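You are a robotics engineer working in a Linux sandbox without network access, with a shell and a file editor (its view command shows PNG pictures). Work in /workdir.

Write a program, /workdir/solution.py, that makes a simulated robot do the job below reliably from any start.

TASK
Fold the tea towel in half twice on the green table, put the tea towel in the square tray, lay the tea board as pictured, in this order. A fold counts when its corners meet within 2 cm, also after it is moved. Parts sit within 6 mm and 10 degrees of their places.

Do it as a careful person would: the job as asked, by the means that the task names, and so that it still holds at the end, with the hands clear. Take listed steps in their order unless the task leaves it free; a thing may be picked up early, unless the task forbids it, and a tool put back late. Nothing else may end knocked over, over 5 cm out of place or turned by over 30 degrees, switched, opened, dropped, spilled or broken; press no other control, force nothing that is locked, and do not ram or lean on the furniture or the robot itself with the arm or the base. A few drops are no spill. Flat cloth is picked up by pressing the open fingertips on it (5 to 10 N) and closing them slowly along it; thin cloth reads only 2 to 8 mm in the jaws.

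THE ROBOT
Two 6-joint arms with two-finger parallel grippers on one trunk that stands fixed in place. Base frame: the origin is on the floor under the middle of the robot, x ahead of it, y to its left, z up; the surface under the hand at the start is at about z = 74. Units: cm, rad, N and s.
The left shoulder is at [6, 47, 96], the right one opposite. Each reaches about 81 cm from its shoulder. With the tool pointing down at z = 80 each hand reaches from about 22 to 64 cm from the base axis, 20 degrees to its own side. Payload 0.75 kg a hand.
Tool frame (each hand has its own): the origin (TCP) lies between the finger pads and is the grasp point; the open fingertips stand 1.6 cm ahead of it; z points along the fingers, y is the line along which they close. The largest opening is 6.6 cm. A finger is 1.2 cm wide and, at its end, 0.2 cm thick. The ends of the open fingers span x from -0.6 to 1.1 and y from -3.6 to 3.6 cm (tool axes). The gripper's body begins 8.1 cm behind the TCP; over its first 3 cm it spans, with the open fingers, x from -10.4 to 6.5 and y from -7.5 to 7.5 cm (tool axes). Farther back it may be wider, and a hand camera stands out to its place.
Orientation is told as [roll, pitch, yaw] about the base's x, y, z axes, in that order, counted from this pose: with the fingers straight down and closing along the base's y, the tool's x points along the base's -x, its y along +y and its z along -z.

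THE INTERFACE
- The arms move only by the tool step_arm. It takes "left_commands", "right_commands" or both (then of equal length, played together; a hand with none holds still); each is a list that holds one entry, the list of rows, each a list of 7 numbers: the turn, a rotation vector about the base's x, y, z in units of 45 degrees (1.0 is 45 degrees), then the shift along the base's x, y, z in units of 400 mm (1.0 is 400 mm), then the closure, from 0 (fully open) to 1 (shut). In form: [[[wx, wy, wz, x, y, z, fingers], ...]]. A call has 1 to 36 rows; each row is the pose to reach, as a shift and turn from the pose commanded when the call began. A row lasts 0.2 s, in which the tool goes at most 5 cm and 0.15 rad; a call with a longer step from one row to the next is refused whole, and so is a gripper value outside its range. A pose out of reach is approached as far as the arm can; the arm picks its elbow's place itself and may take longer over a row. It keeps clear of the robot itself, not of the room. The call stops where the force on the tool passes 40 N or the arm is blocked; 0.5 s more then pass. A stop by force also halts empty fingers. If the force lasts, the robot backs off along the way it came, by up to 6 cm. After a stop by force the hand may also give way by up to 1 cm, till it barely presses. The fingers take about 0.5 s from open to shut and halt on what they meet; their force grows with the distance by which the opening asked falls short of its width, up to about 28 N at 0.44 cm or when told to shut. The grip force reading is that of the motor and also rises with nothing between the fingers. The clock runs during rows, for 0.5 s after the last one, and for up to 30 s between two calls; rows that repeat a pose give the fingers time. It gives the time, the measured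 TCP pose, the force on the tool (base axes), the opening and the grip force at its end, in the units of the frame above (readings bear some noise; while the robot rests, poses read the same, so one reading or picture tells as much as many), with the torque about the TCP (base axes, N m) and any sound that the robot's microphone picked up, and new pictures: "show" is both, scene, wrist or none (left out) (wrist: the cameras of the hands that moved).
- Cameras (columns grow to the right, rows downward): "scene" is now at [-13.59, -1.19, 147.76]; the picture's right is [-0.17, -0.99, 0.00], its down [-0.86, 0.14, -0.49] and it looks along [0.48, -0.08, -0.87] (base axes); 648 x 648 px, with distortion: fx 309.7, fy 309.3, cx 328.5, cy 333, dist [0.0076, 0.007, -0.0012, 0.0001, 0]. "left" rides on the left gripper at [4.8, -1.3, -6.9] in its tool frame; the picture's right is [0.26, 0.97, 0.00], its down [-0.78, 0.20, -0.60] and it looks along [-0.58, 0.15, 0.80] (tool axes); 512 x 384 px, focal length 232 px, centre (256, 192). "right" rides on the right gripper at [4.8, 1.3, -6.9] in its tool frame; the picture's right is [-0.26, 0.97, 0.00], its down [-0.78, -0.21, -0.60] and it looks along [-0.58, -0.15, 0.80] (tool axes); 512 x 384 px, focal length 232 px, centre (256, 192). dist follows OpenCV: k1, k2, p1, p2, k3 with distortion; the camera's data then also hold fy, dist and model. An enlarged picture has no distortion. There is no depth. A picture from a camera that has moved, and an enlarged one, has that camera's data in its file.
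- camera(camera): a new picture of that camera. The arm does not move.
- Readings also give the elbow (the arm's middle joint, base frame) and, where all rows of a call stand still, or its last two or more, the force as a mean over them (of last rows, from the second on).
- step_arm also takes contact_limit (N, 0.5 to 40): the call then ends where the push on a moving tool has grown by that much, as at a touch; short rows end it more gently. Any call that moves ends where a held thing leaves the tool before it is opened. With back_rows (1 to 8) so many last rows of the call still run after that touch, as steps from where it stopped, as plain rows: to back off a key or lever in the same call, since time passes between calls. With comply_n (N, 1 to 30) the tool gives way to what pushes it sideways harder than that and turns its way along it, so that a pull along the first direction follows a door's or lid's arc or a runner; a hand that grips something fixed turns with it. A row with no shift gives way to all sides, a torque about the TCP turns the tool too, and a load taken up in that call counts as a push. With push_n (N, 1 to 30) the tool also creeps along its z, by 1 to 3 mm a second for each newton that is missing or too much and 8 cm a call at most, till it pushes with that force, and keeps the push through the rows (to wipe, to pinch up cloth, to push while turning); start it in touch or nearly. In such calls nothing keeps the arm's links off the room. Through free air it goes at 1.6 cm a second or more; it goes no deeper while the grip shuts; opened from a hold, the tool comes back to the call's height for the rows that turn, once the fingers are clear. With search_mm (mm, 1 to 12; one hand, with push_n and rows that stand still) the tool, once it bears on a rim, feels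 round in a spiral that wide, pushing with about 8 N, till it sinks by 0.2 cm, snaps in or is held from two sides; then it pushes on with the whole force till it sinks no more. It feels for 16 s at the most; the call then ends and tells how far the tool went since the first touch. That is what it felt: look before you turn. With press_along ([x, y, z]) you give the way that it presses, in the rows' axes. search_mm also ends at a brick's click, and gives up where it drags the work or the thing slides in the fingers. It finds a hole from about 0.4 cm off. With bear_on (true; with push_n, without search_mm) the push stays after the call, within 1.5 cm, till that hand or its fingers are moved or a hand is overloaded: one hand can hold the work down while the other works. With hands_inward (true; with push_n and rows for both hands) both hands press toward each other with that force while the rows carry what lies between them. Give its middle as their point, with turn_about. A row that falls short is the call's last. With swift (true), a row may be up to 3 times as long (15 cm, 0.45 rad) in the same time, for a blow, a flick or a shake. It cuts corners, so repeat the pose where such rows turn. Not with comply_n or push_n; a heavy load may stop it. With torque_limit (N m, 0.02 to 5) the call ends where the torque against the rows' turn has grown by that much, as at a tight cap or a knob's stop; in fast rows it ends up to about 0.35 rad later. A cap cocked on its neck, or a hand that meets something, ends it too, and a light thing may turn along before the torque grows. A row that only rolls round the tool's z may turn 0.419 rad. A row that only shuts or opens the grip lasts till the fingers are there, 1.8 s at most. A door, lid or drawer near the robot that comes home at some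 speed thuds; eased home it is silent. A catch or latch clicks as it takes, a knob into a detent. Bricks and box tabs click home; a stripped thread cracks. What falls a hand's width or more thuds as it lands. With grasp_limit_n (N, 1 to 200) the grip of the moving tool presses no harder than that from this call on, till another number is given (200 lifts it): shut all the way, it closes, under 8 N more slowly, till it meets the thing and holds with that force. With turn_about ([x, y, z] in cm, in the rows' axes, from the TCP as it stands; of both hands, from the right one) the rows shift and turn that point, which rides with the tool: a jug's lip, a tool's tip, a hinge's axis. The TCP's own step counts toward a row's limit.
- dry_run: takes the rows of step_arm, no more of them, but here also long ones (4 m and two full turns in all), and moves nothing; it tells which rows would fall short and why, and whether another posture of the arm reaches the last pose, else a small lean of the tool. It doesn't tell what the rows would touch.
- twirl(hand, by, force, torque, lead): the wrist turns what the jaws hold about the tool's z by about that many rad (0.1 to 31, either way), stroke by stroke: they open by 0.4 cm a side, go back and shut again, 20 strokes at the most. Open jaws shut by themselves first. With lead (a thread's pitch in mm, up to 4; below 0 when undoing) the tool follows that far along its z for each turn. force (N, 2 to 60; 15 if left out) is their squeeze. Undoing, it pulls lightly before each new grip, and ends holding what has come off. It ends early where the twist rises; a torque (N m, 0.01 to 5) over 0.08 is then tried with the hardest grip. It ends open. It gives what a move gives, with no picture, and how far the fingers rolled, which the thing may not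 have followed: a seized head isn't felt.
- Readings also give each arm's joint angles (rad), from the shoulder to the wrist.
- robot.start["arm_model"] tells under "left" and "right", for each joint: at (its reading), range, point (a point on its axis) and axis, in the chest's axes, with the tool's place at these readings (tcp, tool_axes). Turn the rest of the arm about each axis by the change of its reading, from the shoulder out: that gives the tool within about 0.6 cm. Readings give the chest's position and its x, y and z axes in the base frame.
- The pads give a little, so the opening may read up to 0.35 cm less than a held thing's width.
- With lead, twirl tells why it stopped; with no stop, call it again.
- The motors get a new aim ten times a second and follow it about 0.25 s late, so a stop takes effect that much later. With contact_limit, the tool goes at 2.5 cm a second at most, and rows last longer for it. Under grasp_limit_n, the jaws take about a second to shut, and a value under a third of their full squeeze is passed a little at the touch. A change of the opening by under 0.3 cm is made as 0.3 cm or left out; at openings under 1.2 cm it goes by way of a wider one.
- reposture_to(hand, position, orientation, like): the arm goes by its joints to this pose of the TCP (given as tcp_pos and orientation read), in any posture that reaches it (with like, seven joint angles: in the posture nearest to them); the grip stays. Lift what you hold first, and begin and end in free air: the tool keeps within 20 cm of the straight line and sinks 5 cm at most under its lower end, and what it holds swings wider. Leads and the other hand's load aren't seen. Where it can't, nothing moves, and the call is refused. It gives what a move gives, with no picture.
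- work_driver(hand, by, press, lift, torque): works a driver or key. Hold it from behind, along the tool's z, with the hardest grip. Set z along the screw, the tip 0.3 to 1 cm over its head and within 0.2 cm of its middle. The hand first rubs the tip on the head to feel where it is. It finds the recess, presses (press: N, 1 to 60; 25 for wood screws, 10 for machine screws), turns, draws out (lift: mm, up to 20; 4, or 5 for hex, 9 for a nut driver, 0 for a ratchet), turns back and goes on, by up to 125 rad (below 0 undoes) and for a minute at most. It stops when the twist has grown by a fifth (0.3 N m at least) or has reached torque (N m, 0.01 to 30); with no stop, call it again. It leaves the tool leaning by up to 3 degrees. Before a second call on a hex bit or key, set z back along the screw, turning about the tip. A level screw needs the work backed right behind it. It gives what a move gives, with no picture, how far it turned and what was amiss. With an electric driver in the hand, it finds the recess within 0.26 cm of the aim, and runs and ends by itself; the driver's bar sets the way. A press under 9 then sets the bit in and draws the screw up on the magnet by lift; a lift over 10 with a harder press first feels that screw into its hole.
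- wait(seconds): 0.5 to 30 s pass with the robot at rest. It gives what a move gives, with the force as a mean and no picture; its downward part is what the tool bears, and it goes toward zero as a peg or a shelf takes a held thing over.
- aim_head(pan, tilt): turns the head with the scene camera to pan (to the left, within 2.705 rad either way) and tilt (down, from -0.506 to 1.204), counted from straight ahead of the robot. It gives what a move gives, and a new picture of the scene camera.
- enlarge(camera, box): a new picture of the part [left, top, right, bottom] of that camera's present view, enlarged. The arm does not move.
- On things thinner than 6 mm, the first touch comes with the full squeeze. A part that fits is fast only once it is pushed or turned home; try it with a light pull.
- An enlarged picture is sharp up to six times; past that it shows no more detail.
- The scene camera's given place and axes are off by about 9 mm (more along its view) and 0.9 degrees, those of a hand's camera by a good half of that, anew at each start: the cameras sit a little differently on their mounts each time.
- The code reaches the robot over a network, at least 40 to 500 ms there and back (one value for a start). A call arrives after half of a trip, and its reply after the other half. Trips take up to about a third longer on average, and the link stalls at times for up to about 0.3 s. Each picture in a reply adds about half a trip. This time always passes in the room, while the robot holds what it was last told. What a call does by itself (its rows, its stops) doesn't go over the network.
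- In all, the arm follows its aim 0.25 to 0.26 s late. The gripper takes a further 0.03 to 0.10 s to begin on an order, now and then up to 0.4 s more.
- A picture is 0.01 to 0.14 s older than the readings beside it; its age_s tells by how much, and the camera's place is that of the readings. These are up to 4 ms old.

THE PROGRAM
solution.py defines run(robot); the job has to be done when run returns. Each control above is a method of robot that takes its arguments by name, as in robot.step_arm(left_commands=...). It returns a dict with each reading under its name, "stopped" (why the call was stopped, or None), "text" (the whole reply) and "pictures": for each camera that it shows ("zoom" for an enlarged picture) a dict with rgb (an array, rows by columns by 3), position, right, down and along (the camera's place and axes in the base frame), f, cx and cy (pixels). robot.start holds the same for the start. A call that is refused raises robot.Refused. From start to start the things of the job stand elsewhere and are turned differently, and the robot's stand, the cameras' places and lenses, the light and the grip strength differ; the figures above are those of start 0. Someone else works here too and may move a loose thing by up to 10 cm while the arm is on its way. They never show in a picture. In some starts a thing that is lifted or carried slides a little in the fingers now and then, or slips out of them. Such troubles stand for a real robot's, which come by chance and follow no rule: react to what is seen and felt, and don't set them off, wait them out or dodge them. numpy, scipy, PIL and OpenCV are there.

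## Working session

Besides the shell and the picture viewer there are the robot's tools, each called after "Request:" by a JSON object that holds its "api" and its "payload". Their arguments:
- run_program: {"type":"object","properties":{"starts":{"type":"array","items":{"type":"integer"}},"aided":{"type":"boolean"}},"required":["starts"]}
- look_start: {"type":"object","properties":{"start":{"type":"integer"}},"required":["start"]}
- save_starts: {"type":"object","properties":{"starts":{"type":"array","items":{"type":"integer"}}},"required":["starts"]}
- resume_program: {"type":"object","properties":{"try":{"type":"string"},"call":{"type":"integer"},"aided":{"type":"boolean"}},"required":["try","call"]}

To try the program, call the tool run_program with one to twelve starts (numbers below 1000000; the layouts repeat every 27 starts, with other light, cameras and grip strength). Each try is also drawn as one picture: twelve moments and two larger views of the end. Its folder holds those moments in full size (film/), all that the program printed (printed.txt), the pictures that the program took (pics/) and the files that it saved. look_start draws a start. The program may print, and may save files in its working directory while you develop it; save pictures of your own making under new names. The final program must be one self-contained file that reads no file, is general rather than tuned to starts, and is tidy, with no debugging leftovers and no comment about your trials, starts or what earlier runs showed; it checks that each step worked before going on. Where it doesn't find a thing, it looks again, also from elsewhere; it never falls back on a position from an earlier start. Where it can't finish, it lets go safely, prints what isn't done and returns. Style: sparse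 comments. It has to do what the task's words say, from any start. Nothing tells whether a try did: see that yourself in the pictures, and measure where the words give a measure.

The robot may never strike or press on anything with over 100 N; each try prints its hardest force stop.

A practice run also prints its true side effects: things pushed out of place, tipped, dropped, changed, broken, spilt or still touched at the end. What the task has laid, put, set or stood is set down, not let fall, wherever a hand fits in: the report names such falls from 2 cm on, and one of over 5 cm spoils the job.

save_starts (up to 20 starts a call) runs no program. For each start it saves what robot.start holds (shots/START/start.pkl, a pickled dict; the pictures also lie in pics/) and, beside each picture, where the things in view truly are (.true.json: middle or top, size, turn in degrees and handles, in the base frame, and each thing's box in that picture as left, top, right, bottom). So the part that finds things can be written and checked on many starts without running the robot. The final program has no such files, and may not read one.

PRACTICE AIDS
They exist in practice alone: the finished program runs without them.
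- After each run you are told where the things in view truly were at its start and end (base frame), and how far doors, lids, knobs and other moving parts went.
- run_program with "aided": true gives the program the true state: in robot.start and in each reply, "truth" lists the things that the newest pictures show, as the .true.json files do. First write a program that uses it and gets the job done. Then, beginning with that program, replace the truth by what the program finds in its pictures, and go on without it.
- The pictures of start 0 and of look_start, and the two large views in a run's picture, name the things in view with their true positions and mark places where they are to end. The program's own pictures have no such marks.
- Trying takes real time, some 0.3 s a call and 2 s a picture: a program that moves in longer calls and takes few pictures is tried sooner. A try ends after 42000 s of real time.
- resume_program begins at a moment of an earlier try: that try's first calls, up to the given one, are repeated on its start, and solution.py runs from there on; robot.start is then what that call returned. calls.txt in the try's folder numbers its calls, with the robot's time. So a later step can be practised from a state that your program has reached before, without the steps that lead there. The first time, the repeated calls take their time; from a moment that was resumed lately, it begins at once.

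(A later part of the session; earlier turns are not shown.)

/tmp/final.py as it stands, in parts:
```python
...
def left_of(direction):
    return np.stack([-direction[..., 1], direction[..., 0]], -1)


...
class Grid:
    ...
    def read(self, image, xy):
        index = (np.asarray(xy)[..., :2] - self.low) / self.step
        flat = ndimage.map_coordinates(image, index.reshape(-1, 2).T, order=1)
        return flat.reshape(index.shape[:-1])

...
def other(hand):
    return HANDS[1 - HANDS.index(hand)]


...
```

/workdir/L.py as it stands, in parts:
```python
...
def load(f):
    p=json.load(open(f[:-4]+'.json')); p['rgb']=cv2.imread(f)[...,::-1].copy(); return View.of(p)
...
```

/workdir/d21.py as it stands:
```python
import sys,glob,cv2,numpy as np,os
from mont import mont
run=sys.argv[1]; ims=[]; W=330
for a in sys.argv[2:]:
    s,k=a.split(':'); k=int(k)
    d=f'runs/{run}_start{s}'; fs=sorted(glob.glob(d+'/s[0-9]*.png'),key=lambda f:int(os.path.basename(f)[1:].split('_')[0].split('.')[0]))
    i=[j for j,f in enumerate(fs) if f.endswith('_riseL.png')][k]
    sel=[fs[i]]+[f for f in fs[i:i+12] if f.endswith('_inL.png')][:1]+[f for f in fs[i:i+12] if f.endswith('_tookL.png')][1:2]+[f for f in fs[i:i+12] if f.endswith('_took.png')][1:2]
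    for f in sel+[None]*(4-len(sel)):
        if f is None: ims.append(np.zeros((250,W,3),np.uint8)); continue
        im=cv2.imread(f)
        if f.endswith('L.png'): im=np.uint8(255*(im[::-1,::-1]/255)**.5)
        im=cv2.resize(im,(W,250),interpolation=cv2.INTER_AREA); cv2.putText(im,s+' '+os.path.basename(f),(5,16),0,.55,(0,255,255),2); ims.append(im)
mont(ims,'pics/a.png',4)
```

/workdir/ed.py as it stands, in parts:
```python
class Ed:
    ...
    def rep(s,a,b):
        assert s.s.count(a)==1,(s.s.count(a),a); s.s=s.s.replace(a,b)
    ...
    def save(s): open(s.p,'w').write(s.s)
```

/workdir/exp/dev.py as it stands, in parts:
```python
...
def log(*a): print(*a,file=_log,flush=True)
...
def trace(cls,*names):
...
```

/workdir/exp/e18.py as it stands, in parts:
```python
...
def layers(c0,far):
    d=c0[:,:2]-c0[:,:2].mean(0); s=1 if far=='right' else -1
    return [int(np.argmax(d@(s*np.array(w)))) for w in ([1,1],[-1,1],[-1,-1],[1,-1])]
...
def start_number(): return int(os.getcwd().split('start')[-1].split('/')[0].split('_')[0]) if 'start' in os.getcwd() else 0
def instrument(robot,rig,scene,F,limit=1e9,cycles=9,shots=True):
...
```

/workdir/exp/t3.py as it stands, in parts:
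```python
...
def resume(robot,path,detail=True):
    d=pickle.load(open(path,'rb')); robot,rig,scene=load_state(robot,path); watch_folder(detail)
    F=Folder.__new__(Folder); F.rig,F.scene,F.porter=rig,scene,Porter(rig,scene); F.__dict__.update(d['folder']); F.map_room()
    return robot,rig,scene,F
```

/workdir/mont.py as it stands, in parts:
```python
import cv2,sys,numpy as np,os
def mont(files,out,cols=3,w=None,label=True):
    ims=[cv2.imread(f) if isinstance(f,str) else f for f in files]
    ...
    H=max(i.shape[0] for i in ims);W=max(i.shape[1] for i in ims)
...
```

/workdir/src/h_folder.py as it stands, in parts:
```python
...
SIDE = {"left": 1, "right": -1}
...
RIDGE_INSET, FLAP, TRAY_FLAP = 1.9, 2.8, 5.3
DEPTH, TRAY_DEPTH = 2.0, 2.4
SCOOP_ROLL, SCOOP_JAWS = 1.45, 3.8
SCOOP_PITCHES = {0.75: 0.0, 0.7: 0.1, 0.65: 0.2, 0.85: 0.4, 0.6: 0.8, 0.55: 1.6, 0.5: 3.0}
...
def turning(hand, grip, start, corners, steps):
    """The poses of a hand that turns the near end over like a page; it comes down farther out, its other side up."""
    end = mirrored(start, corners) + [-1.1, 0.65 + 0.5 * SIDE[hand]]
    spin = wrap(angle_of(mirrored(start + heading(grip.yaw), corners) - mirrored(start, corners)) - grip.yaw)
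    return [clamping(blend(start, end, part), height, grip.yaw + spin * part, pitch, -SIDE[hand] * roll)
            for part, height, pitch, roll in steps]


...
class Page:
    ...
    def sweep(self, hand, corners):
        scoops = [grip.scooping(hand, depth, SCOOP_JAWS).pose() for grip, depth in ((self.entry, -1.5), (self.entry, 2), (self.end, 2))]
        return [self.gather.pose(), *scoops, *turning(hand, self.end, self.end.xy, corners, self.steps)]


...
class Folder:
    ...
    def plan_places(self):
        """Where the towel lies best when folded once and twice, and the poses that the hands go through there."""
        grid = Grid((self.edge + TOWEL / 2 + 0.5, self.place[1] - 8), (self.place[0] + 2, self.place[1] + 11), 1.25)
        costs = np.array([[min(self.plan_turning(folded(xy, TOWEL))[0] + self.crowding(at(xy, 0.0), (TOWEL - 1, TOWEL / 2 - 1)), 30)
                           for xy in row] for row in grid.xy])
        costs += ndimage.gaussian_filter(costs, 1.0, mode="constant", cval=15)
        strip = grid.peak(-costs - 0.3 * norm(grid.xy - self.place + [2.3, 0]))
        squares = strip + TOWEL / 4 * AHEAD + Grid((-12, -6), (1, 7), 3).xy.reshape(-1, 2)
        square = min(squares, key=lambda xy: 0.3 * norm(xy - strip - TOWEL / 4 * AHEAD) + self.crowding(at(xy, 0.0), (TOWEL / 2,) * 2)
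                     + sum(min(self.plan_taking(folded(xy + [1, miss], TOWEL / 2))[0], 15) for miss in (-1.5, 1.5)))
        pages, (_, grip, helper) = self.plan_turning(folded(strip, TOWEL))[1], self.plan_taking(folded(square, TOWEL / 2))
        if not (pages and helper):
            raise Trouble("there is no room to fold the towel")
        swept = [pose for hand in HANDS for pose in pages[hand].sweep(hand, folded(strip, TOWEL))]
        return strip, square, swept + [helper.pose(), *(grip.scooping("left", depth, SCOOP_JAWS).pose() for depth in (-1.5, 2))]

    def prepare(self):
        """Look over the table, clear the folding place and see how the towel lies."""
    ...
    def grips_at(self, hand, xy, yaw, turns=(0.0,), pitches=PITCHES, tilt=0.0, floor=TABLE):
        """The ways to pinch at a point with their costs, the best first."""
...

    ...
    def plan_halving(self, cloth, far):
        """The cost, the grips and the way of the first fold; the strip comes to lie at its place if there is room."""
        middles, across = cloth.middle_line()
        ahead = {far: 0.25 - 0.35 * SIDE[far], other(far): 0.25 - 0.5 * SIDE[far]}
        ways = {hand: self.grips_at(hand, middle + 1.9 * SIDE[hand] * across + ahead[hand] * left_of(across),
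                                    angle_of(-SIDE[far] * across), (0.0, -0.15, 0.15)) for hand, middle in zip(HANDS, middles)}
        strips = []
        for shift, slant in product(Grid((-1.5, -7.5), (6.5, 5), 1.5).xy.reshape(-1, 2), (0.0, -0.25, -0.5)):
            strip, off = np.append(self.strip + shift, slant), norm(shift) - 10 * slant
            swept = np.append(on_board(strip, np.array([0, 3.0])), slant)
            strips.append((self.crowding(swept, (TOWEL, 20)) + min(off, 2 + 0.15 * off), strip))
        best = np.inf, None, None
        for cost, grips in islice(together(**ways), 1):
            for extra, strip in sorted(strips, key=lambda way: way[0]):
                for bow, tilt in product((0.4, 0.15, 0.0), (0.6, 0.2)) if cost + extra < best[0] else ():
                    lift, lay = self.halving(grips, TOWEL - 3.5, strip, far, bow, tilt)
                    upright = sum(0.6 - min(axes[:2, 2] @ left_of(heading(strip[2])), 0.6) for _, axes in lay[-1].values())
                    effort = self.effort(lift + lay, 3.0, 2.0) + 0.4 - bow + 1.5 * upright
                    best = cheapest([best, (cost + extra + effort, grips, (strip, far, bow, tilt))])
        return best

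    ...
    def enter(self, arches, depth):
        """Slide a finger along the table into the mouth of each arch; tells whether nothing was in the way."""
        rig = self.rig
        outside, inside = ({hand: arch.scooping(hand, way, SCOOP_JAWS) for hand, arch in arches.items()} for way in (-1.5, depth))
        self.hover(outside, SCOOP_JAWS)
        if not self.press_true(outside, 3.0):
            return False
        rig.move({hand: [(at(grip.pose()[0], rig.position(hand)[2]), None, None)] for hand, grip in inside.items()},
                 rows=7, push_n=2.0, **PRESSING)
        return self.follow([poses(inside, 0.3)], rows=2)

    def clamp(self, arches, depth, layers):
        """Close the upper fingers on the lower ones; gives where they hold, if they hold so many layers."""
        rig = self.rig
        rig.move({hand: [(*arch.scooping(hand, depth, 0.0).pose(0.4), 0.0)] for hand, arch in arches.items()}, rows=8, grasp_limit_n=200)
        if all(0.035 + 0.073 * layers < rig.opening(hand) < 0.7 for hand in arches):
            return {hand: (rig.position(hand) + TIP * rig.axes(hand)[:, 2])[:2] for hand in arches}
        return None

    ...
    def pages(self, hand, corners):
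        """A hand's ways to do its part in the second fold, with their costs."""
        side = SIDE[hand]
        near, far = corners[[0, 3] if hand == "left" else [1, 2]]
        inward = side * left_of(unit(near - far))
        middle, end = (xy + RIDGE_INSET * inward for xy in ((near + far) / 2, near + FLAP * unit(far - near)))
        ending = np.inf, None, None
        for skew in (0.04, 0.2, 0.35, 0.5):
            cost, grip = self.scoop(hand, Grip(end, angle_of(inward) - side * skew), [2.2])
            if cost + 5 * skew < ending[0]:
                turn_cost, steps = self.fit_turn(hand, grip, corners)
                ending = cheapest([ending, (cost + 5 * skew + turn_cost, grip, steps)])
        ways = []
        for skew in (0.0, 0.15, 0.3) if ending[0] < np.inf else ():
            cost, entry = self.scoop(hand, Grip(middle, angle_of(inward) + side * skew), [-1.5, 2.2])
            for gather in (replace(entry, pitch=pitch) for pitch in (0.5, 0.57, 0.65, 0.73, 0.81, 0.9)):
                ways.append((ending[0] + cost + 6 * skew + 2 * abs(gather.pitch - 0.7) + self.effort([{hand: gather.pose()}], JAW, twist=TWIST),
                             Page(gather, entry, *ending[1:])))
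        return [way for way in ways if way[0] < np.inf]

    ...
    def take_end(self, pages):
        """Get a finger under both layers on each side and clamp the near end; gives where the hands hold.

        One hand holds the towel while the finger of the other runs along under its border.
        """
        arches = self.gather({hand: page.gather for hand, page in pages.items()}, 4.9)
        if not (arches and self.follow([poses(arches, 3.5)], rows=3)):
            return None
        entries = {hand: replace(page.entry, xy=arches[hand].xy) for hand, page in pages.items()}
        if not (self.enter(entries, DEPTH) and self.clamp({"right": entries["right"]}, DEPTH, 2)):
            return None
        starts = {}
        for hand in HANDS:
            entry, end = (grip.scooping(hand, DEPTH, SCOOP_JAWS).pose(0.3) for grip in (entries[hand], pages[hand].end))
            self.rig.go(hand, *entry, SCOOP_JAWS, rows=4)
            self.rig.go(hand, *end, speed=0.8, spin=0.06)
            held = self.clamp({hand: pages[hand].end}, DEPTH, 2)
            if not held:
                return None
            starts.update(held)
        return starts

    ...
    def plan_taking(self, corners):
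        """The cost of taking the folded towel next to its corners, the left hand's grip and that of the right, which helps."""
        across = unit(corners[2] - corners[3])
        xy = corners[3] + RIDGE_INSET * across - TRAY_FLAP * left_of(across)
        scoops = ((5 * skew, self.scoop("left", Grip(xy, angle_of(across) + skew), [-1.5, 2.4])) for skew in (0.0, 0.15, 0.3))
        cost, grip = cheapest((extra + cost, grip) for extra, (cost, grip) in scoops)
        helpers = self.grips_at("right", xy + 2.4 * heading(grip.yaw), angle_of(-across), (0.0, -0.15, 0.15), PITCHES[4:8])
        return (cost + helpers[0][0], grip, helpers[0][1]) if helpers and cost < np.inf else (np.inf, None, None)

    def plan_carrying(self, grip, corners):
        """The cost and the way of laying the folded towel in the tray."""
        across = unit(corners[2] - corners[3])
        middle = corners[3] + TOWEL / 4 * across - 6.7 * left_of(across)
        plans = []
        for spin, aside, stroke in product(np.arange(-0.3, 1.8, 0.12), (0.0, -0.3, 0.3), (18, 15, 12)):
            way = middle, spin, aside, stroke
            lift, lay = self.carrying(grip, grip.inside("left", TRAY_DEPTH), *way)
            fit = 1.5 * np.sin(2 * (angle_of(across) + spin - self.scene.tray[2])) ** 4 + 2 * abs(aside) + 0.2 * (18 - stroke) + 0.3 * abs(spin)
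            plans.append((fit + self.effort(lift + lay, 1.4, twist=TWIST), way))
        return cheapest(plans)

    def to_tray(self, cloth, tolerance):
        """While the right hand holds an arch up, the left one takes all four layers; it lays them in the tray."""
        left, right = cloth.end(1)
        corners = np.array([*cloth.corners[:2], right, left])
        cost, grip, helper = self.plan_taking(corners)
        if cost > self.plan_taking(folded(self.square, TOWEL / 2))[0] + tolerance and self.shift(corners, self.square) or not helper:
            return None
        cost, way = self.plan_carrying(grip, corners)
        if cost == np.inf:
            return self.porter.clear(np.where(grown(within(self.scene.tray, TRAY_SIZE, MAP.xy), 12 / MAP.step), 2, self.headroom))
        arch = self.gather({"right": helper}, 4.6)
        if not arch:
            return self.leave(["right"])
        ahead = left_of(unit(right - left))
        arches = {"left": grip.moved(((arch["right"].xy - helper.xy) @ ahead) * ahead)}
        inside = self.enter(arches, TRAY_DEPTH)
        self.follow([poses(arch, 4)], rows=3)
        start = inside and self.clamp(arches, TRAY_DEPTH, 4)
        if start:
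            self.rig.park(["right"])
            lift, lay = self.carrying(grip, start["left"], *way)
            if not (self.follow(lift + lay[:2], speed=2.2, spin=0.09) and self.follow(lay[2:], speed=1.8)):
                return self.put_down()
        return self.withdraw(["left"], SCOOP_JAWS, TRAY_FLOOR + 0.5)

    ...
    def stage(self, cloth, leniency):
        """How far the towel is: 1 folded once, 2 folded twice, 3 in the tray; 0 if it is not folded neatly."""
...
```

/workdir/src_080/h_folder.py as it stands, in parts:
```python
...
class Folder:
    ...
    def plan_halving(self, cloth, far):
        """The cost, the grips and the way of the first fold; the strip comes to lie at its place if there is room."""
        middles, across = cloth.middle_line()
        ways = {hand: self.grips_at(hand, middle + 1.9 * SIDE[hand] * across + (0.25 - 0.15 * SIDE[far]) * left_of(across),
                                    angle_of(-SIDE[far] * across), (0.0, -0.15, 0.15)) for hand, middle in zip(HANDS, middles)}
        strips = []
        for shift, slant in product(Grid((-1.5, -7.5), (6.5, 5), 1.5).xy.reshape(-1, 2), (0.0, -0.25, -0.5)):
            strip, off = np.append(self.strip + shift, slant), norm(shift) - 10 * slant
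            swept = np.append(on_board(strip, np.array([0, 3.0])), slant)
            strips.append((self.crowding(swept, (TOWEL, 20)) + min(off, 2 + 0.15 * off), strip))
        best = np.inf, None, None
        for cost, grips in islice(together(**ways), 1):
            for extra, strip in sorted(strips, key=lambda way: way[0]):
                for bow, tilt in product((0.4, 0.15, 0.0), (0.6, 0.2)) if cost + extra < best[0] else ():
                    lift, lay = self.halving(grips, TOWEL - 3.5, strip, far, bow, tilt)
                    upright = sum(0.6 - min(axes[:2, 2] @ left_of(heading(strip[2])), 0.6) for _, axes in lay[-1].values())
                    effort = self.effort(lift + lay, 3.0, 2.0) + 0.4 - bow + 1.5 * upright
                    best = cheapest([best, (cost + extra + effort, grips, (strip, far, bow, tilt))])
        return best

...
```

View /workdir/pics/a.png

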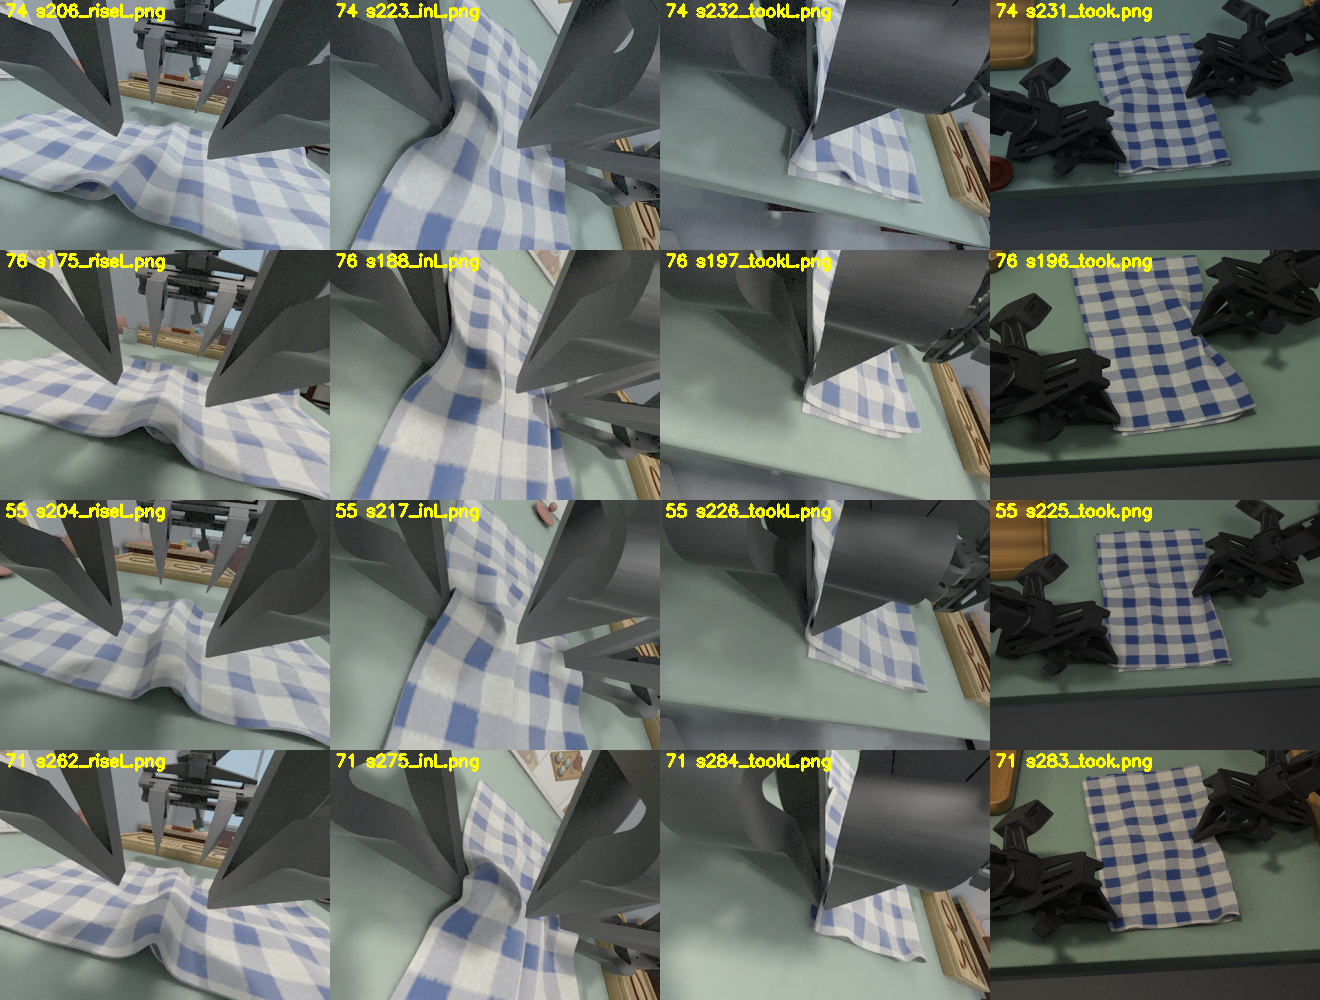

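```bash
cd /workdir; cp -r src src_083; cat > e1.py <<'E'
from ed import Ed
e=Ed('src/h_folder.py')
e.rep('''        ahead = {far: 0.25 - 0.35 * SIDE[far], other(far): 0.25 - 0.5 * SIDE[far]}
        ways = {hand: self.grips_at(hand, middle + 1.9 * SIDE[hand] * across + ahead[hand] * left_of(across),''','''        ways = {hand: self.grips_at(hand, middle + 1.9 * SIDE[hand] * across + (0.25 - 0.15 * SIDE[far]) * left_of(across),''')
e.rep('[-1.1, 0.65 + 0.5 * SIDE[hand]]','[-0.75, -0.2 + 0.5 * SIDE[hand]]')
e.rep('''DEPTH, TRAY_DEPTH = 2.0, 2.4
''','''OUTSIDE, DEPTH, TRAY_DEPTH = -2.0, 2.0, 2.4
HIDDEN = {"left": 0.7, "right": 0.0}
''')
e.rep('((self.entry, -1.5), (self.entry, 2), (self.end, 2))','((self.entry, OUTSIDE), (self.entry, DEPTH), (self.end, DEPTH))')
e.rep('for depth in (-1.5, 2))]','for depth in (OUTSIDE, TRAY_DEPTH))]')
e.rep('for way in (-1.5, depth))','for way in (OUTSIDE, depth))')
e.rep('(xy + RIDGE_INSET * inward for xy','(xy + (RIDGE_INSET + HIDDEN[hand]) * inward for xy')
e.rep('+ side * skew), [-1.5, 2.2])','+ side * skew), [OUTSIDE, DEPTH + 0.2])')
e.rep('- side * skew), [2.2])','- side * skew), [DEPTH + 0.2])')
e.rep('+ skew), [-1.5, 2.4]))','+ skew), [OUTSIDE, TRAY_DEPTH]))')
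e.rep('0.035 + 0.073 * layers <','0.06 + 0.073 * layers <')
e.rep('np.arange(-0.3, 1.8, 0.12)','np.arange(-0.3, 1.1, 0.12)')
e.save()
E
python3 e1.py; grep -h 'jaws \[' runs/080_start*/log.txt runs/079_start*/log.txt runs/083_start*/log.txt| grep -v SNAP | grep -v '>>>' | sed 's/ *jaws //' | sort | uniq -c | tr '\n' ' '; echo; for s in 76 74 55 71; do grep -n -E 'STATE|fold1|LAYERS' runs/083_start$s/log.txt | grep -B1 'fold1' | head -3; done; sed -n 80,140p exp/dev.py | cut -c1-250; cat exp/v0.py; for s in runs/080_start*; do echo $s; grep '>>> fold1' $s/log.txt; done
```

```text
      3 [0.19]       4 [0.21]       6 [0.22]       7 [0.23]       6 [0.24]      11 [0.25]       2 [0.26]       4 [0.27]       2 [0.28]       3 [0.29]       1 [0.2]       1 [0.31]       3 [0.32]       1 [0.34]       2 [0.35]       2 [0.37]       1 [0.38]       1 [0.39]       4 [0.41]       1 [0.42]       1 [0.43]       1 [0.44]       3 [0.46]       2 [0.47]       1 [0.49]       1 [0.4]       1 [0.51]       2 [0.65]       1 [0.68] 
66:STATE st167 call 167 t 275.1
69:>>> fold1 stage 1 1.7 T-A [0.5 1.6] U-B [0.6 0.2]
78:STATE st198 call 198 t 375.8
81:>>> fold1 stage 1 0.9 T-A [0.4 0.8] U-B [ 0.3 -0.1]
--
72:STATE st183 call 183 t 301.5
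75:>>> fold1 stage 1 1.3 T-A [0.9 0.9] U-B [0.8 0.4]
100:STATE st250 call 250 t 446.5
103:>>> fold1 stage 1 1.1 T-A [-0.4  0.9] U-B [-0.6  0.8]
--
def final_report(rig,scene):
    rig.park(); rig.look('scene',at(scene.board,TABLE),22); T=rig.robot.things
    b=[t for t in T if 'tea board' in t['name']][0]; B=np.array([*b['centre'][:2],np.radians(b['yaw'])])
    for t in T:
        if t['name'] in KN.values():
            p=(np.array(t['centre'][:2])-B[:2])@rz(B[2])[:2,:2]; R=np.vstack([POT_RING,STAND_RINGS]); d=(p-R)[np.argmin(norm(p-R))]
            log('FINAL',t['name'],d,'off %.2f'%norm(d),t['foot_top_z'],'tilt',t['tilt'],'yaw',t['yaw']-b['yaw'] if 'pot' in t['name'] else '')
def save_state(rig,scene,name='state',**kw):
    d=dict(rig={k:v for k,v in rig.__dict__.items() if k not in("robot","reading","lens","move")},lens={k:dict(rgb=v.rgb,f=v.f,centre=v.centre,position=v.position,axes=v.axes) for k,v in rig.lens.items()},
      scene={k:v for k,v in scene.__dict__.items() if k not in('rig','view','loose','laid')},loose=[(KINDS.index(t.kind),t.foot,t.yaw,t.proof) for t in scene.loose],laid=[(KINDS.index(t.kind),t.foot,t.yaw,t.proof) for t in scene.laid],gauge=rig.robot
    rig.reading=rig.robot.wait(seconds=0.5); d['n']=rig.robot.n
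    pickle.dump(d,open(name+'.pkl','wb')); log('STATE',name,'call',rig.robot.n,'t',rig.robot.t)
def load_state(robot,path):
    d=pickle.load(open(path,'rb')); robot=Spy(robot); robot.n=d['n']; robot.gauge=d['gauge']
    rig=Rig.__new__(Rig); rig.__dict__.update(d['rig']); rig.robot=robot; rig.reading=robot.start; rig.lens={k:View(**v) for k,v in d['lens'].items()}
    scene=Scene.__new__(Scene); scene.__dict__.update(d['scene']); scene.rig=rig
    scene.loose,scene.laid=[[Thing(KINDS[k],f,y,p) for k,f,y,p in d[n]] for n in('loose','laid')]
    return robot,rig,scene
def towel_truth(rig):
    t=rig.robot.truth['tea towel']; return np.array(t['own_corners'])-at(rig.robot.gauge,0.)
def snap(rig,c,tag='',margin=21,z=TABLE,cam='scene'):
    v=rig.look(cam,at(c,z),margin); t=rig.robot.truth.get('tea towel',{})
    cv2.imwrite(f's{rig.robot.n:03d}_{tag}.png',v.rgb[...,::-1]); pickle.dump(dict(f=v.f,centre=v.centre,position=v.position,axes=v.axes,green=v.green,corners=towel_truth(rig)),open(f's{rig.robot.n:03d}_{tag}.pkl','wb'))
    log(f'#{rig.robot.n} t={rig.robot.t} rt={time.time()-_t0:.0f} SNAP {tag}',np.round(towel_truth(rig),1).tolist(),'open',t.get('lies_open'),'top',t.get('top_z'),'jaws',[rig.opening(h) for h in HANDS]); return v
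rig.move({h:[(rig.position(h)+0.4*UP,None,1.4)]},rows=2); sh('b')
rig.move({h:[(rig.position(h)+2*(back+.7*UP),None,None)]},rows=3); sh('c')
rig.move({h:[(rig.position(h)+2*(back+.7*UP),None,None)]},rows=3); sh('d')
rig.move({h:[(rig.position(h)+3*UP-3*ax[:,2],None,None)]},rows=2); sh('e')
rig.park()
runs/080_start100
>>> fold1 stage 1 0.7 T-A [0.2 0.5] U-B [0.2 0.4]
runs/080_start101
>>> fold1 stage 1 3.0 T-A [-2.   2.3] U-B [-0.5  1.3]
runs/080_start104
runs/080_start105
>>> fold1 stage 1 2.6 T-A [1.1 1.2] U-B [1.1 2.4]
runs/080_start106
>>> fold1 stage 1 0.6 T-A [-0.1  0.6] U-B [-0.4  0.2]
runs/080_start107
>>> fold1 stage 1 0.8 T-A [-0.4  0.7] U-B [-0.2  0.4]
runs/080_start81
>>> fold1 stage 1 0.8 T-A [-0.3  0.7] U-B [-0.2  0.4]
runs/080_start82
>>> fold1 stage 1 0.5 T-A [0.2 0.4] U-B [0.1 0.2]
runs/080_start84
>>> fold1 stage 1 0.7 T-A [-0.1  0.7] U-B [0.1 0.6]
runs/080_start86
>>> fold1 stage 1 1.1 T-A [0.7 0.9] U-B [ 0.2 -0.1]
runs/080_start98
runs/080_start99
>>> fold1 stage 1 0.5 T-A [ 0.3 -0.1] U-B [0.4 0.2]
```

```bash
cd /workdir; cat > e1.py <<'E'
from ed import Ed
e=Ed('src/h_folder.py')
e.rep('''    def clamp(self, arches, depth, layers):
        """Close the upper fingers on the lower ones; gives where they hold, if they hold so many layers."""''','''    def clamp(self, arches, depth, least):
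        """Close the upper fingers on the lower ones; gives where they hold, if they hold at least some thickness."""''')
e.rep('0.06 + 0.073 * layers <','least <')
e.rep('entries["right"]}, DEPTH, 2)','entries["right"]}, DEPTH, 0.18)')
e.rep('pages[hand].end}, DEPTH, 2)','pages[hand].end}, DEPTH, 0.205)')
e.rep('self.clamp(arches, TRAY_DEPTH, 4)','self.clamp(arches, TRAY_DEPTH, 0.325)')
e.save()
E
python3 e1.py; cat > exp/w2.py <<'E'
MOM={76:('083',167),74:('083',198),55:('083',183),71:('083',250),61:('083',240)}
def run(robot):
    s=start_number(); r,st=MOM[s]; V={}; exec(open('/workdir/var.txt').read(),globals()); path=f'/workdir/runs/{r}_start{s}/st{st}.pkl'
    robot,rig,scene,F=resume(robot,path,False); trace(Folder,'shift','take_end')
    S=instrument(robot,rig,scene,F); S['o']=pickle.load(open(path,'rb'))['folder'].get('o') or pickle.load(open(path,'rb')).get('o')
    log('wall',time.strftime('%X'))
    cl=F.prepare(); n=0
    for k in range(STEPS):
        st=F.stage(cl,1.3)
        if st in (0,3): break
        n+=1; (F.fold_again if st==1 else F.to_tray)(cl,4*n); cl=F.prepare()
    else: F.stage(cl,1.3)
    log('wall',time.strftime('%X'))
E
echo 'STEPS=2' > var.txt; ./build.sh exp/t3.py exp/e18.py exp/w2.py
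```

```text
(no output)
```

Request:
{"api": "resume_program", "payload": {"try": "083_start76", "call": 167, "aided": true}}

```text
start 76: the program ran to its end; ended at 384 s after 94 calls; force stops 0; side effects: none; picture: runs/084_start76/film.png
truly, at the start (base frame, cm): tea towel middle [57.1, -16.1, 75.8], its own corners [[47.4, -6.0, 75.2], [54.4, -19.2, 74.1], [65.5, -24.9, 74.1], [65.2, -6.9, 74.1]], 37% lying open; green table top [58.8, 10.0, 74.0], turned 90.0 degrees; basket top [66.1, 16.2, 74.5], turned 171.0 degrees; bamboo tea board middle [43.8, -48.5, 75.1], turned -90.0 degrees; cup stand middle [29.0, 27.2, 74.6], turned -100.0 degrees; celadon cup middle [40.1, 27.6, 76.0], turned -81.0 degrees; cup stand middle [46.4, 18.6, 74.6], turned 20.0 degrees; celadon cup middle [32.0, -5.8, 76.0], turned 93.0 degrees; cup stand middle [37.6, 14.2, 74.6], turned 165.0 degrees; celadon cup middle [44.9, -1.1, 76.0], turned -65.0 degrees; small clay pot middle [67.1, -51.0, 76.8], turned -71.0 degrees; steel infuser middle [55.4, -34.5, 75.8], turned 82.0 degrees; clay lid middle [64.9, -37.9, 75.5], turned -69.0 degrees; thumb nut middle [30.8, 33.0, 74.5], turned -90.0 degrees
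truly, at the end (base frame, cm): tea towel middle [41.6, -10.2, 74.5], its own corners [[26.8, -6.3, 74.1], [53.5, -1.6, 74.1], [54.0, -1.4, 74.2], [27.4, -5.2, 74.4]], 47% lying open; green table top [58.8, 10.0, 74.0], turned 90.0 degrees; basket top [66.1, 16.3, 74.5], turned 170.0 degrees; bamboo tea board middle [43.8, -48.5, 75.1], turned -90.0 degrees; cup stand middle [29.0, 27.2, 74.6], turned -100.0 degrees; celadon cup middle [40.1, 27.6, 76.0], turned -81.0 degrees; cup stand middle [46.4, 18.6, 74.6], turned 20.0 degrees; celadon cup middle [28.8, 19.1, 76.0], turned 107.0 degrees; cup stand middle [37.6, 14.2, 74.6], turned 165.0 degrees; celadon cup middle [51.8, 24.9, 76.0], turned -45.0 degrees; small clay pot middle [67.1, -51.0, 76.8], turned -71.0 degrees; steel infuser middle [55.4, -34.5, 75.8], turned 82.0 degrees; clay lid middle [64.9, -37.9, 75.5], turned -69.0 degrees; cell clamp middle [32.8, 44.2, 74.4], turned -90.0 degrees; cell clamp middle [32.8, 49.0, 74.4], turned -90.0 degrees; thumb nut middle [30.8, 38.0, 74.5], turned -90.0 degrees
 stage 1 1.7 T-A [0.5 1.6] U-B [0.6 0.2]
jaws [0.17]
fold2 stage 1 1.7 T-A [0.5 1.6] U-B [0.6 0.3]
jaws [0.19]
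fold2 stage 0 1.3 T-A [0.6 1.1] U-B [0.5 0.2]
```

Request:
{"api": "resume_program", "payload": {"try": "083_start55", "call": 183, "aided": true}}

```text
start 55: the program ran to its end; ended at 374 s after 59 calls; force stops 0; side effects: none; picture: runs/085_start55/film.png
truly, at the start (base frame, cm): tea towel middle [51.6, -11.9, 75.8], its own corners [[45.7, -4.6, 74.1], [46.5, -14.3, 74.1], [60.8, -20.5, 74.1], [60.4, -1.5, 74.1]], 34% lying open; green table top [58.8, 15.0, 74.0], turned 90.0 degrees; basket top [55.4, 16.0, 74.5], turned 91.0 degrees; bamboo tea board middle [43.8, -43.5, 75.1], turned -89.0 degrees; cup stand middle [31.6, 31.9, 74.6], turned -108.0 degrees; celadon cup middle [54.0, 34.1, 76.0], turned 166.0 degrees; cup stand middle [34.5, 16.5, 74.6], turned -161.0 degrees; celadon cup middle [30.3, -11.2, 76.0], turned 68.0 degrees; cup stand middle [35.4, -24.0, 74.6], turned -119.0 degrees; celadon cup middle [39.1, 0.4, 76.0], turned 145.0 degrees; small clay pot middle [71.3, -43.5, 76.8], turned 16.0 degrees; steel infuser middle [46.1, -27.1, 75.8], turned 53.0 degrees; clay lid middle [66.7, -15.8, 75.5], turned -70.0 degrees; square tray middle [55.4, 16.0, 75.5], turned 91.0 degrees
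truly, at the end (base frame, cm): tea towel middle [40.1, -8.7, 74.4], its own corners [[26.2, -2.8, 74.1], [53.2, -2.2, 74.1], [54.0, -2.0, 74.1], [26.8, -1.6, 74.1]], 47% lying open; green table top [58.8, 15.0, 74.0], turned 90.0 degrees; basket top [55.4, 16.1, 74.5], turned 91.0 degrees; bamboo tea board middle [43.8, -43.5, 75.1], turned -89.0 degrees; cup stand middle [31.6, 31.9, 74.6], turned -108.0 degrees; celadon cup middle [54.0, 34.1, 76.0], turned 166.0 degrees; cup stand middle [34.5, 16.5, 74.6], turned -161.0 degrees; celadon cup middle [28.4, 22.0, 76.0], turned 137.0 degrees; cup stand middle [63.8, -39.5, 74.6], turned 171.0 degrees; celadon cup middle [38.9, 28.1, 76.0], turned 165.0 degrees; small clay pot middle [71.3, -43.5, 76.8], turned 16.0 degrees; steel infuser middle [63.4, -50.4, 75.8], turned 34.0 degrees; clay lid middle [66.7, -15.8, 75.5], turned -70.0 degrees; thumb nut middle [30.8, 43.0, 74.5], turned -90.0 degrees; cell clamp middle [32.8, 49.2, 74.4], turned -90.0 degrees; thumb nut middle [35.8, 43.0, 74.5], turned -90.0 degrees
 stage 1 1.3 T-A [0.9 0.9] U-B [0.8 0.4]
fold2 stage 1 1.3 T-A [0.5 1.2] U-B [0.6 0.5]
jaws [0.17]
fold2 stage 0 1.3 T-A [0.6 1.2] U-B [0.8 0.2]
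```

```bash
cd /workdir; ls -d runs/08[4-9]*; for d in runs/08[4-9]*; do echo $d; grep -E 'wall|>>>|jaws \[[0-9.]*\]$' $d/log.txt; done
```

```text
runs/084_start76
runs/085_start55
runs/084_start76
wall 08:19:37
>>>  stage 1 1.7 T-A [0.5 1.6] U-B [0.6 0.2]
   jaws [0.4]
>>> jaws [0.17]
>>> fold2 stage 1 1.7 T-A [0.5 1.6] U-B [0.6 0.3]
   jaws [0.29]
>>> jaws [0.19]
>>> fold2 stage 0 1.3 T-A [0.6 1.1] U-B [0.5 0.2]
wall 08:33:08
runs/085_start55
wall 08:59:12
>>>  stage 1 1.3 T-A [0.9 0.9] U-B [0.8 0.4]
>>> fold2 stage 1 1.3 T-A [0.5 1.2] U-B [0.6 0.5]
   jaws [0.44]
>>> jaws [0.17]
>>> fold2 stage 0 1.3 T-A [0.6 1.2] U-B [0.8 0.2]
wall 09:05:54
```

```bash
cd /workdir; python3 d21.py 084 76:0 76:1; cp pics/a.png pics/b.png; python3 d21.py 085 55:0; python3 - <<'E'
import cv2,numpy as np
cv2.imwrite('/workdir/pics/a.png',np.vstack([cv2.imread('/workdir/pics/b.png'),cv2.imread('/workdir/pics/a.png')]))
E
grep -v SNAP runs/084_start76/log.txt | cut -c1-230 | head -50;  grep -v SNAP runs/085_start55/log.txt | cut -c1-230 | tail -25
```

```text
wall 08:19:37
STATE st173 call 173 t 279.2
   area 0.51
   @ stage 1 A(26.7,-3.0,z0.1) T(27.2,-1.4,z0.2) U(56.0,-0.5,z0.2) B(55.4,-0.7,z0.1) [ 0.3 14.1 -0.1 15.3] 0.7 1.0 ev 0.51 corners [[26.4, -0.9], [28.0, -15.4], [56.3, -14.2], [56.0, -0.0]]
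>>>  stage 1 1.7 T-A [0.5 1.6] U-B [0.6 0.2]
   turning 1.7 [[26.5, -1.4], [27.9, -15.0], [56.3, -14.5], [55.9, -0.3]] [('l', 0.73, 0.75, 0.75, np.float64(-1.53), np.float64(-1.57), [0.0, 0.0, 0.0, 0.0]), ('r', 0.73, 0.75, 0.75, np.float64(1.59), np.float64(1.63), [0.0, 0.0,
   turning 1.3 [[27.4, -0.0], [27.4, -14.3], [55.9, -14.3], [55.9, -0.0]] [('l', 0.73, 0.75, 0.75, np.float64(-1.57), np.float64(-1.61), [0.0, 0.0, 0.0, 0.0]), ('r', 0.73, 0.75, 0.75, np.float64(1.57), np.float64(1.61), [0.0, 0.0,
      press [-0.25  0.08  0.49] [-0.16 -0.05  0.53]
      press [-0.18  0.19  0.49]
   @ rise jaws 4.78 4.85 tips [41.2 -3.7  3.2] [ 42.1 -12.6   4. ] A(27.5,-3.6,z0.1) T(28.0,-2.0,z0.2) U(55.3,-0.3,z0.2) B(54.7,-0.6,z0.1)
      press [-0.24  0.22  0.52] [-0.51 -0.41  0.65]
      press [0.02 0.3  0.51] [-0.2  -0.37  0.63]
      press [-0.07  0.47  0.51]
   @ in jaws 3.88 3.95 tips [40.8 -5.4  1.5] [ 41.5 -11.2   1.7] A(27.5,-3.6,z0.1) T(28.1,-1.9,z0.2) U(55.2,-0.2,z0.2) B(54.7,-0.6,z0.1)
   jaws [0.4]
   @ took jaws 3.88 0.4 tips [40.8 -5.5  1.5] [ 41.9 -12.4   0.8] A(27.8,-4.6,z0.1) T(28.4,-3.2,z0.2) U(55.2,-0.4,z0.2) B(54.6,-0.7,z0.1)
>>> jaws [0.17]
   @ took jaws 0.17 0.42 tips [29.2 -4.   0.7] [ 41.8 -12.5   0.7] A(27.6,-4.9,z0.1) T(28.4,-3.5,z1.0) U(55.1,-0.4,z0.2) B(54.6,-0.8,z0.1)
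#173-211 t=324.2 rt=1504 take_end {'left': Page(gather=Grip(xy=array([41.32, -3.47]), yaw=np.f -> None
#173-215 t=331.9 rt=1549 fold_again  4 -> None
STATE st221 call 221 t 335.8
   area 0.48
   @ stage 1 A(27.2,-4.9,z0.1) T(27.7,-3.3,z0.6) U(55.3,-0.5,z0.2) B(54.7,-0.8,z0.1) [-0.7 12.7  0.4 14.6] 0.9 1.3 ev -0.05 corners [[26.6, -3.2], [29.6, -16.4], [56.5, -14.8], [55.3, -0.2]]
>>> fold2 stage 1 1.7 T-A [0.5 1.6] U-B [0.6 0.3]
   turning 2.1 [[26.7, -3.6], [29.8, -17.3], [56.5, -14.8], [55.3, -0.4]] [('l', 0.73, 0.75, 0.75, np.float64(-1.46), np.float64(-1.66), [0.0, 0.0, 0.1, 0.0]), ('r', 0.73, 0.75, 0.75, np.float64(1.66), np.float64(1.7), [0.0, 0.0, 
   turning 1.3 [[27.4, -0.0], [27.4, -14.3], [55.9, -14.3], [55.9, -0.0]] [('l', 0.73, 0.75, 0.75, np.float64(-1.57), np.float64(-1.61), [0.0, 0.0, 0.0, 0.0]), ('r', 0.73, 0.75, 0.75, np.float64(1.57), np.float64(1.61), [0.0, 0.0,
      press [-0.18  0.19  0.45] [-0.03 -0.15  0.51]
   @ rise jaws 4.76 4.81 tips [41.2 -4.9  3.2] [ 43.  -13.9   4. ] A(28.1,-4.5,z0.1) T(28.7,-2.9,z0.6) U(54.6,-0.6,z0.2) B(54.1,-0.8,z0.1)
      press [-0.12  0.38  0.49] [-0.49 -0.35  0.62]
      press [-0.4  -0.43  0.62]
   @ in jaws 3.85 3.91 tips [41.1 -6.2  1.5] [ 42.4 -12.5   1.6] A(28.1,-4.4,z0.1) T(28.8,-2.8,z0.5) U(54.6,-0.5,z0.2) B(54.0,-0.8,z0.1)
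   jaws [0.29]
   @ took jaws 3.86 0.29 tips [41.  -6.3  1.5] [ 42.4 -13.6   0.9] A(28.4,-5.2,z0.1) T(29.2,-4.1,z0.6) U(54.5,-1.2,z0.2) B(53.9,-1.5,z0.1)
>>> jaws [0.19]
   @ took jaws 0.19 0.29 tips [29.5 -6.1  0.9] [ 42.4 -13.7   0.8] A(28.0,-5.9,z0.3) T(28.8,-5.1,z1.6) U(54.5,-1.2,z0.2) B(53.9,-1.5,z0.1)
#221-251 t=372.2 rt=1881 take_end {'left': Page(gather=Grip(xy=array([41.31, -4.6 ]), yaw=np.f -> None
#221-255 t=380.1 rt=1931 fold_again  8 -> None
STATE st261 call 261 t 384.2
   area 0.47
   @ stage 0 A(27.4,-6.1,z0.1) T(28.0,-5.0,z0.4) U(54.6,-1.2,z0.2) B(54.1,-1.4,z0.1) [-0.9 12.6  0.3 13.6] 0.9 0.9 ev 0.21 corners [[27.2, -5.3], [30.0, -18.4], [56.7, -15.4], [54.7, -1.0]]
>>> fold2 stage 0 1.3 T-A [0.6 1.1] U-B [0.5 0.2]
wall 08:33:08
 [ 56.02 -20.45]
 [ 59.74  -6.58]] [40.85 -7.9 ] -> True
#189-196 t=321.7 rt=1531 fold_again  4 -> None
STATE st202 call 202 t 325.9
   area 0.51
   @ stage 1 A(26.3,-1.2,z0.1) T(26.8,-0.0,z0.1) U(55.3,-1.4,z0.1) B(54.7,-1.9,z0.1) [-0.3 14.6  0.2 15.1] 0.5 0.6 ev 0.45 corners [[26.5, 0.2], [25.9, -13.8], [54.7, -15.4], [55.8, -1.0]]
>>> fold2 stage 1 1.3 T-A [0.5 1.2] U-B [0.6 0.5]
   turning 3.9 [[26.5, 0.1], [25.9, -14.1], [54.7, -15.9], [55.8, -1.4]] [('l', 0.57, 0.7, 0.75, np.float64(-1.62), np.float64(-1.82), [0.0, 0.8, 0.0, 0.0]), ('r', 0.73, 0.75, 0.75, np.float64(1.51), np.float64(1.55), [0.0, 0.0, 0
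   turning 2.7 [[26.6, -0.8], [26.6, -15.0], [55.1, -15.0], [55.1, -0.8]] [('l', 0.65, 0.7, 0.75, np.float64(-1.57), np.float64(-1.61), [0.0, 0.8, 0.0, 0.0]), ('r', 0.73, 0.75, 0.75, np.float64(1.57), np.float64(1.61), [0.0, 0.0, 
      press [-0.02  0.02  0.48] [-0.05 -0.18  0.56]
   @ rise jaws 4.79 4.76 tips [40.7 -3.5  3.1] [ 40.4 -12.8   3.7] A(26.9,-2.2,z0.1) T(27.7,-0.9,z0.1) U(54.5,-1.7,z0.1) B(53.8,-2.0,z0.1)
      press [-0.19  0.33  0.57] [-0.32 -0.37  0.6 ]
      press [-0.16  0.42  0.56] [-0.21 -0.26  0.6 ]
   @ in jaws 3.89 3.83 tips [40.7 -4.9  1.4] [ 40.2 -11.7   1.6] A(26.8,-2.2,z0.1) T(27.7,-0.9,z0.1) U(54.2,-1.5,z0.1) B(53.5,-1.8,z0.1)
   jaws [0.44]
   @ took jaws 3.89 0.44 tips [40.5 -5.1  1.5] [ 40.1 -12.5   0.7] A(26.9,-2.6,z0.1) T(27.7,-1.3,z0.1) U(54.1,-2.0,z0.1) B(53.3,-2.2,z0.1)
>>> jaws [0.17]
   @ took jaws 0.17 0.49 tips [28.6 -2.9  0.7] [ 39.9 -12.6   0.5] A(26.5,-2.8,z0.0) T(27.1,-2.1,z0.9) U(54.0,-2.1,z0.1) B(53.3,-2.3,z0.1)
#202-232 t=362.1 rt=1777 take_end {'left': Page(gather=Grip(xy=array([41.  , -3.29]), yaw=np.f -> None
#202-236 t=370.2 rt=1817 fold_again  8 -> None
STATE st242 call 242 t 374.3
   area 0.48
   @ stage 0 A(26.3,-2.9,z0.1) T(26.9,-1.7,z0.1) U(54.1,-2.1,z0.1) B(53.3,-2.3,z0.1) [-0.6 12.6  0.4 14. ] 1.6 0.8 ev 0.21 corners [[26.4, -1.8], [26.8, -15.4], [53.6, -16.1], [54.7, -1.5]]
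>>> fold2 stage 0 1.3 T-A [0.6 1.2] U-B [0.8 0.2]
wall 09:05:54
```

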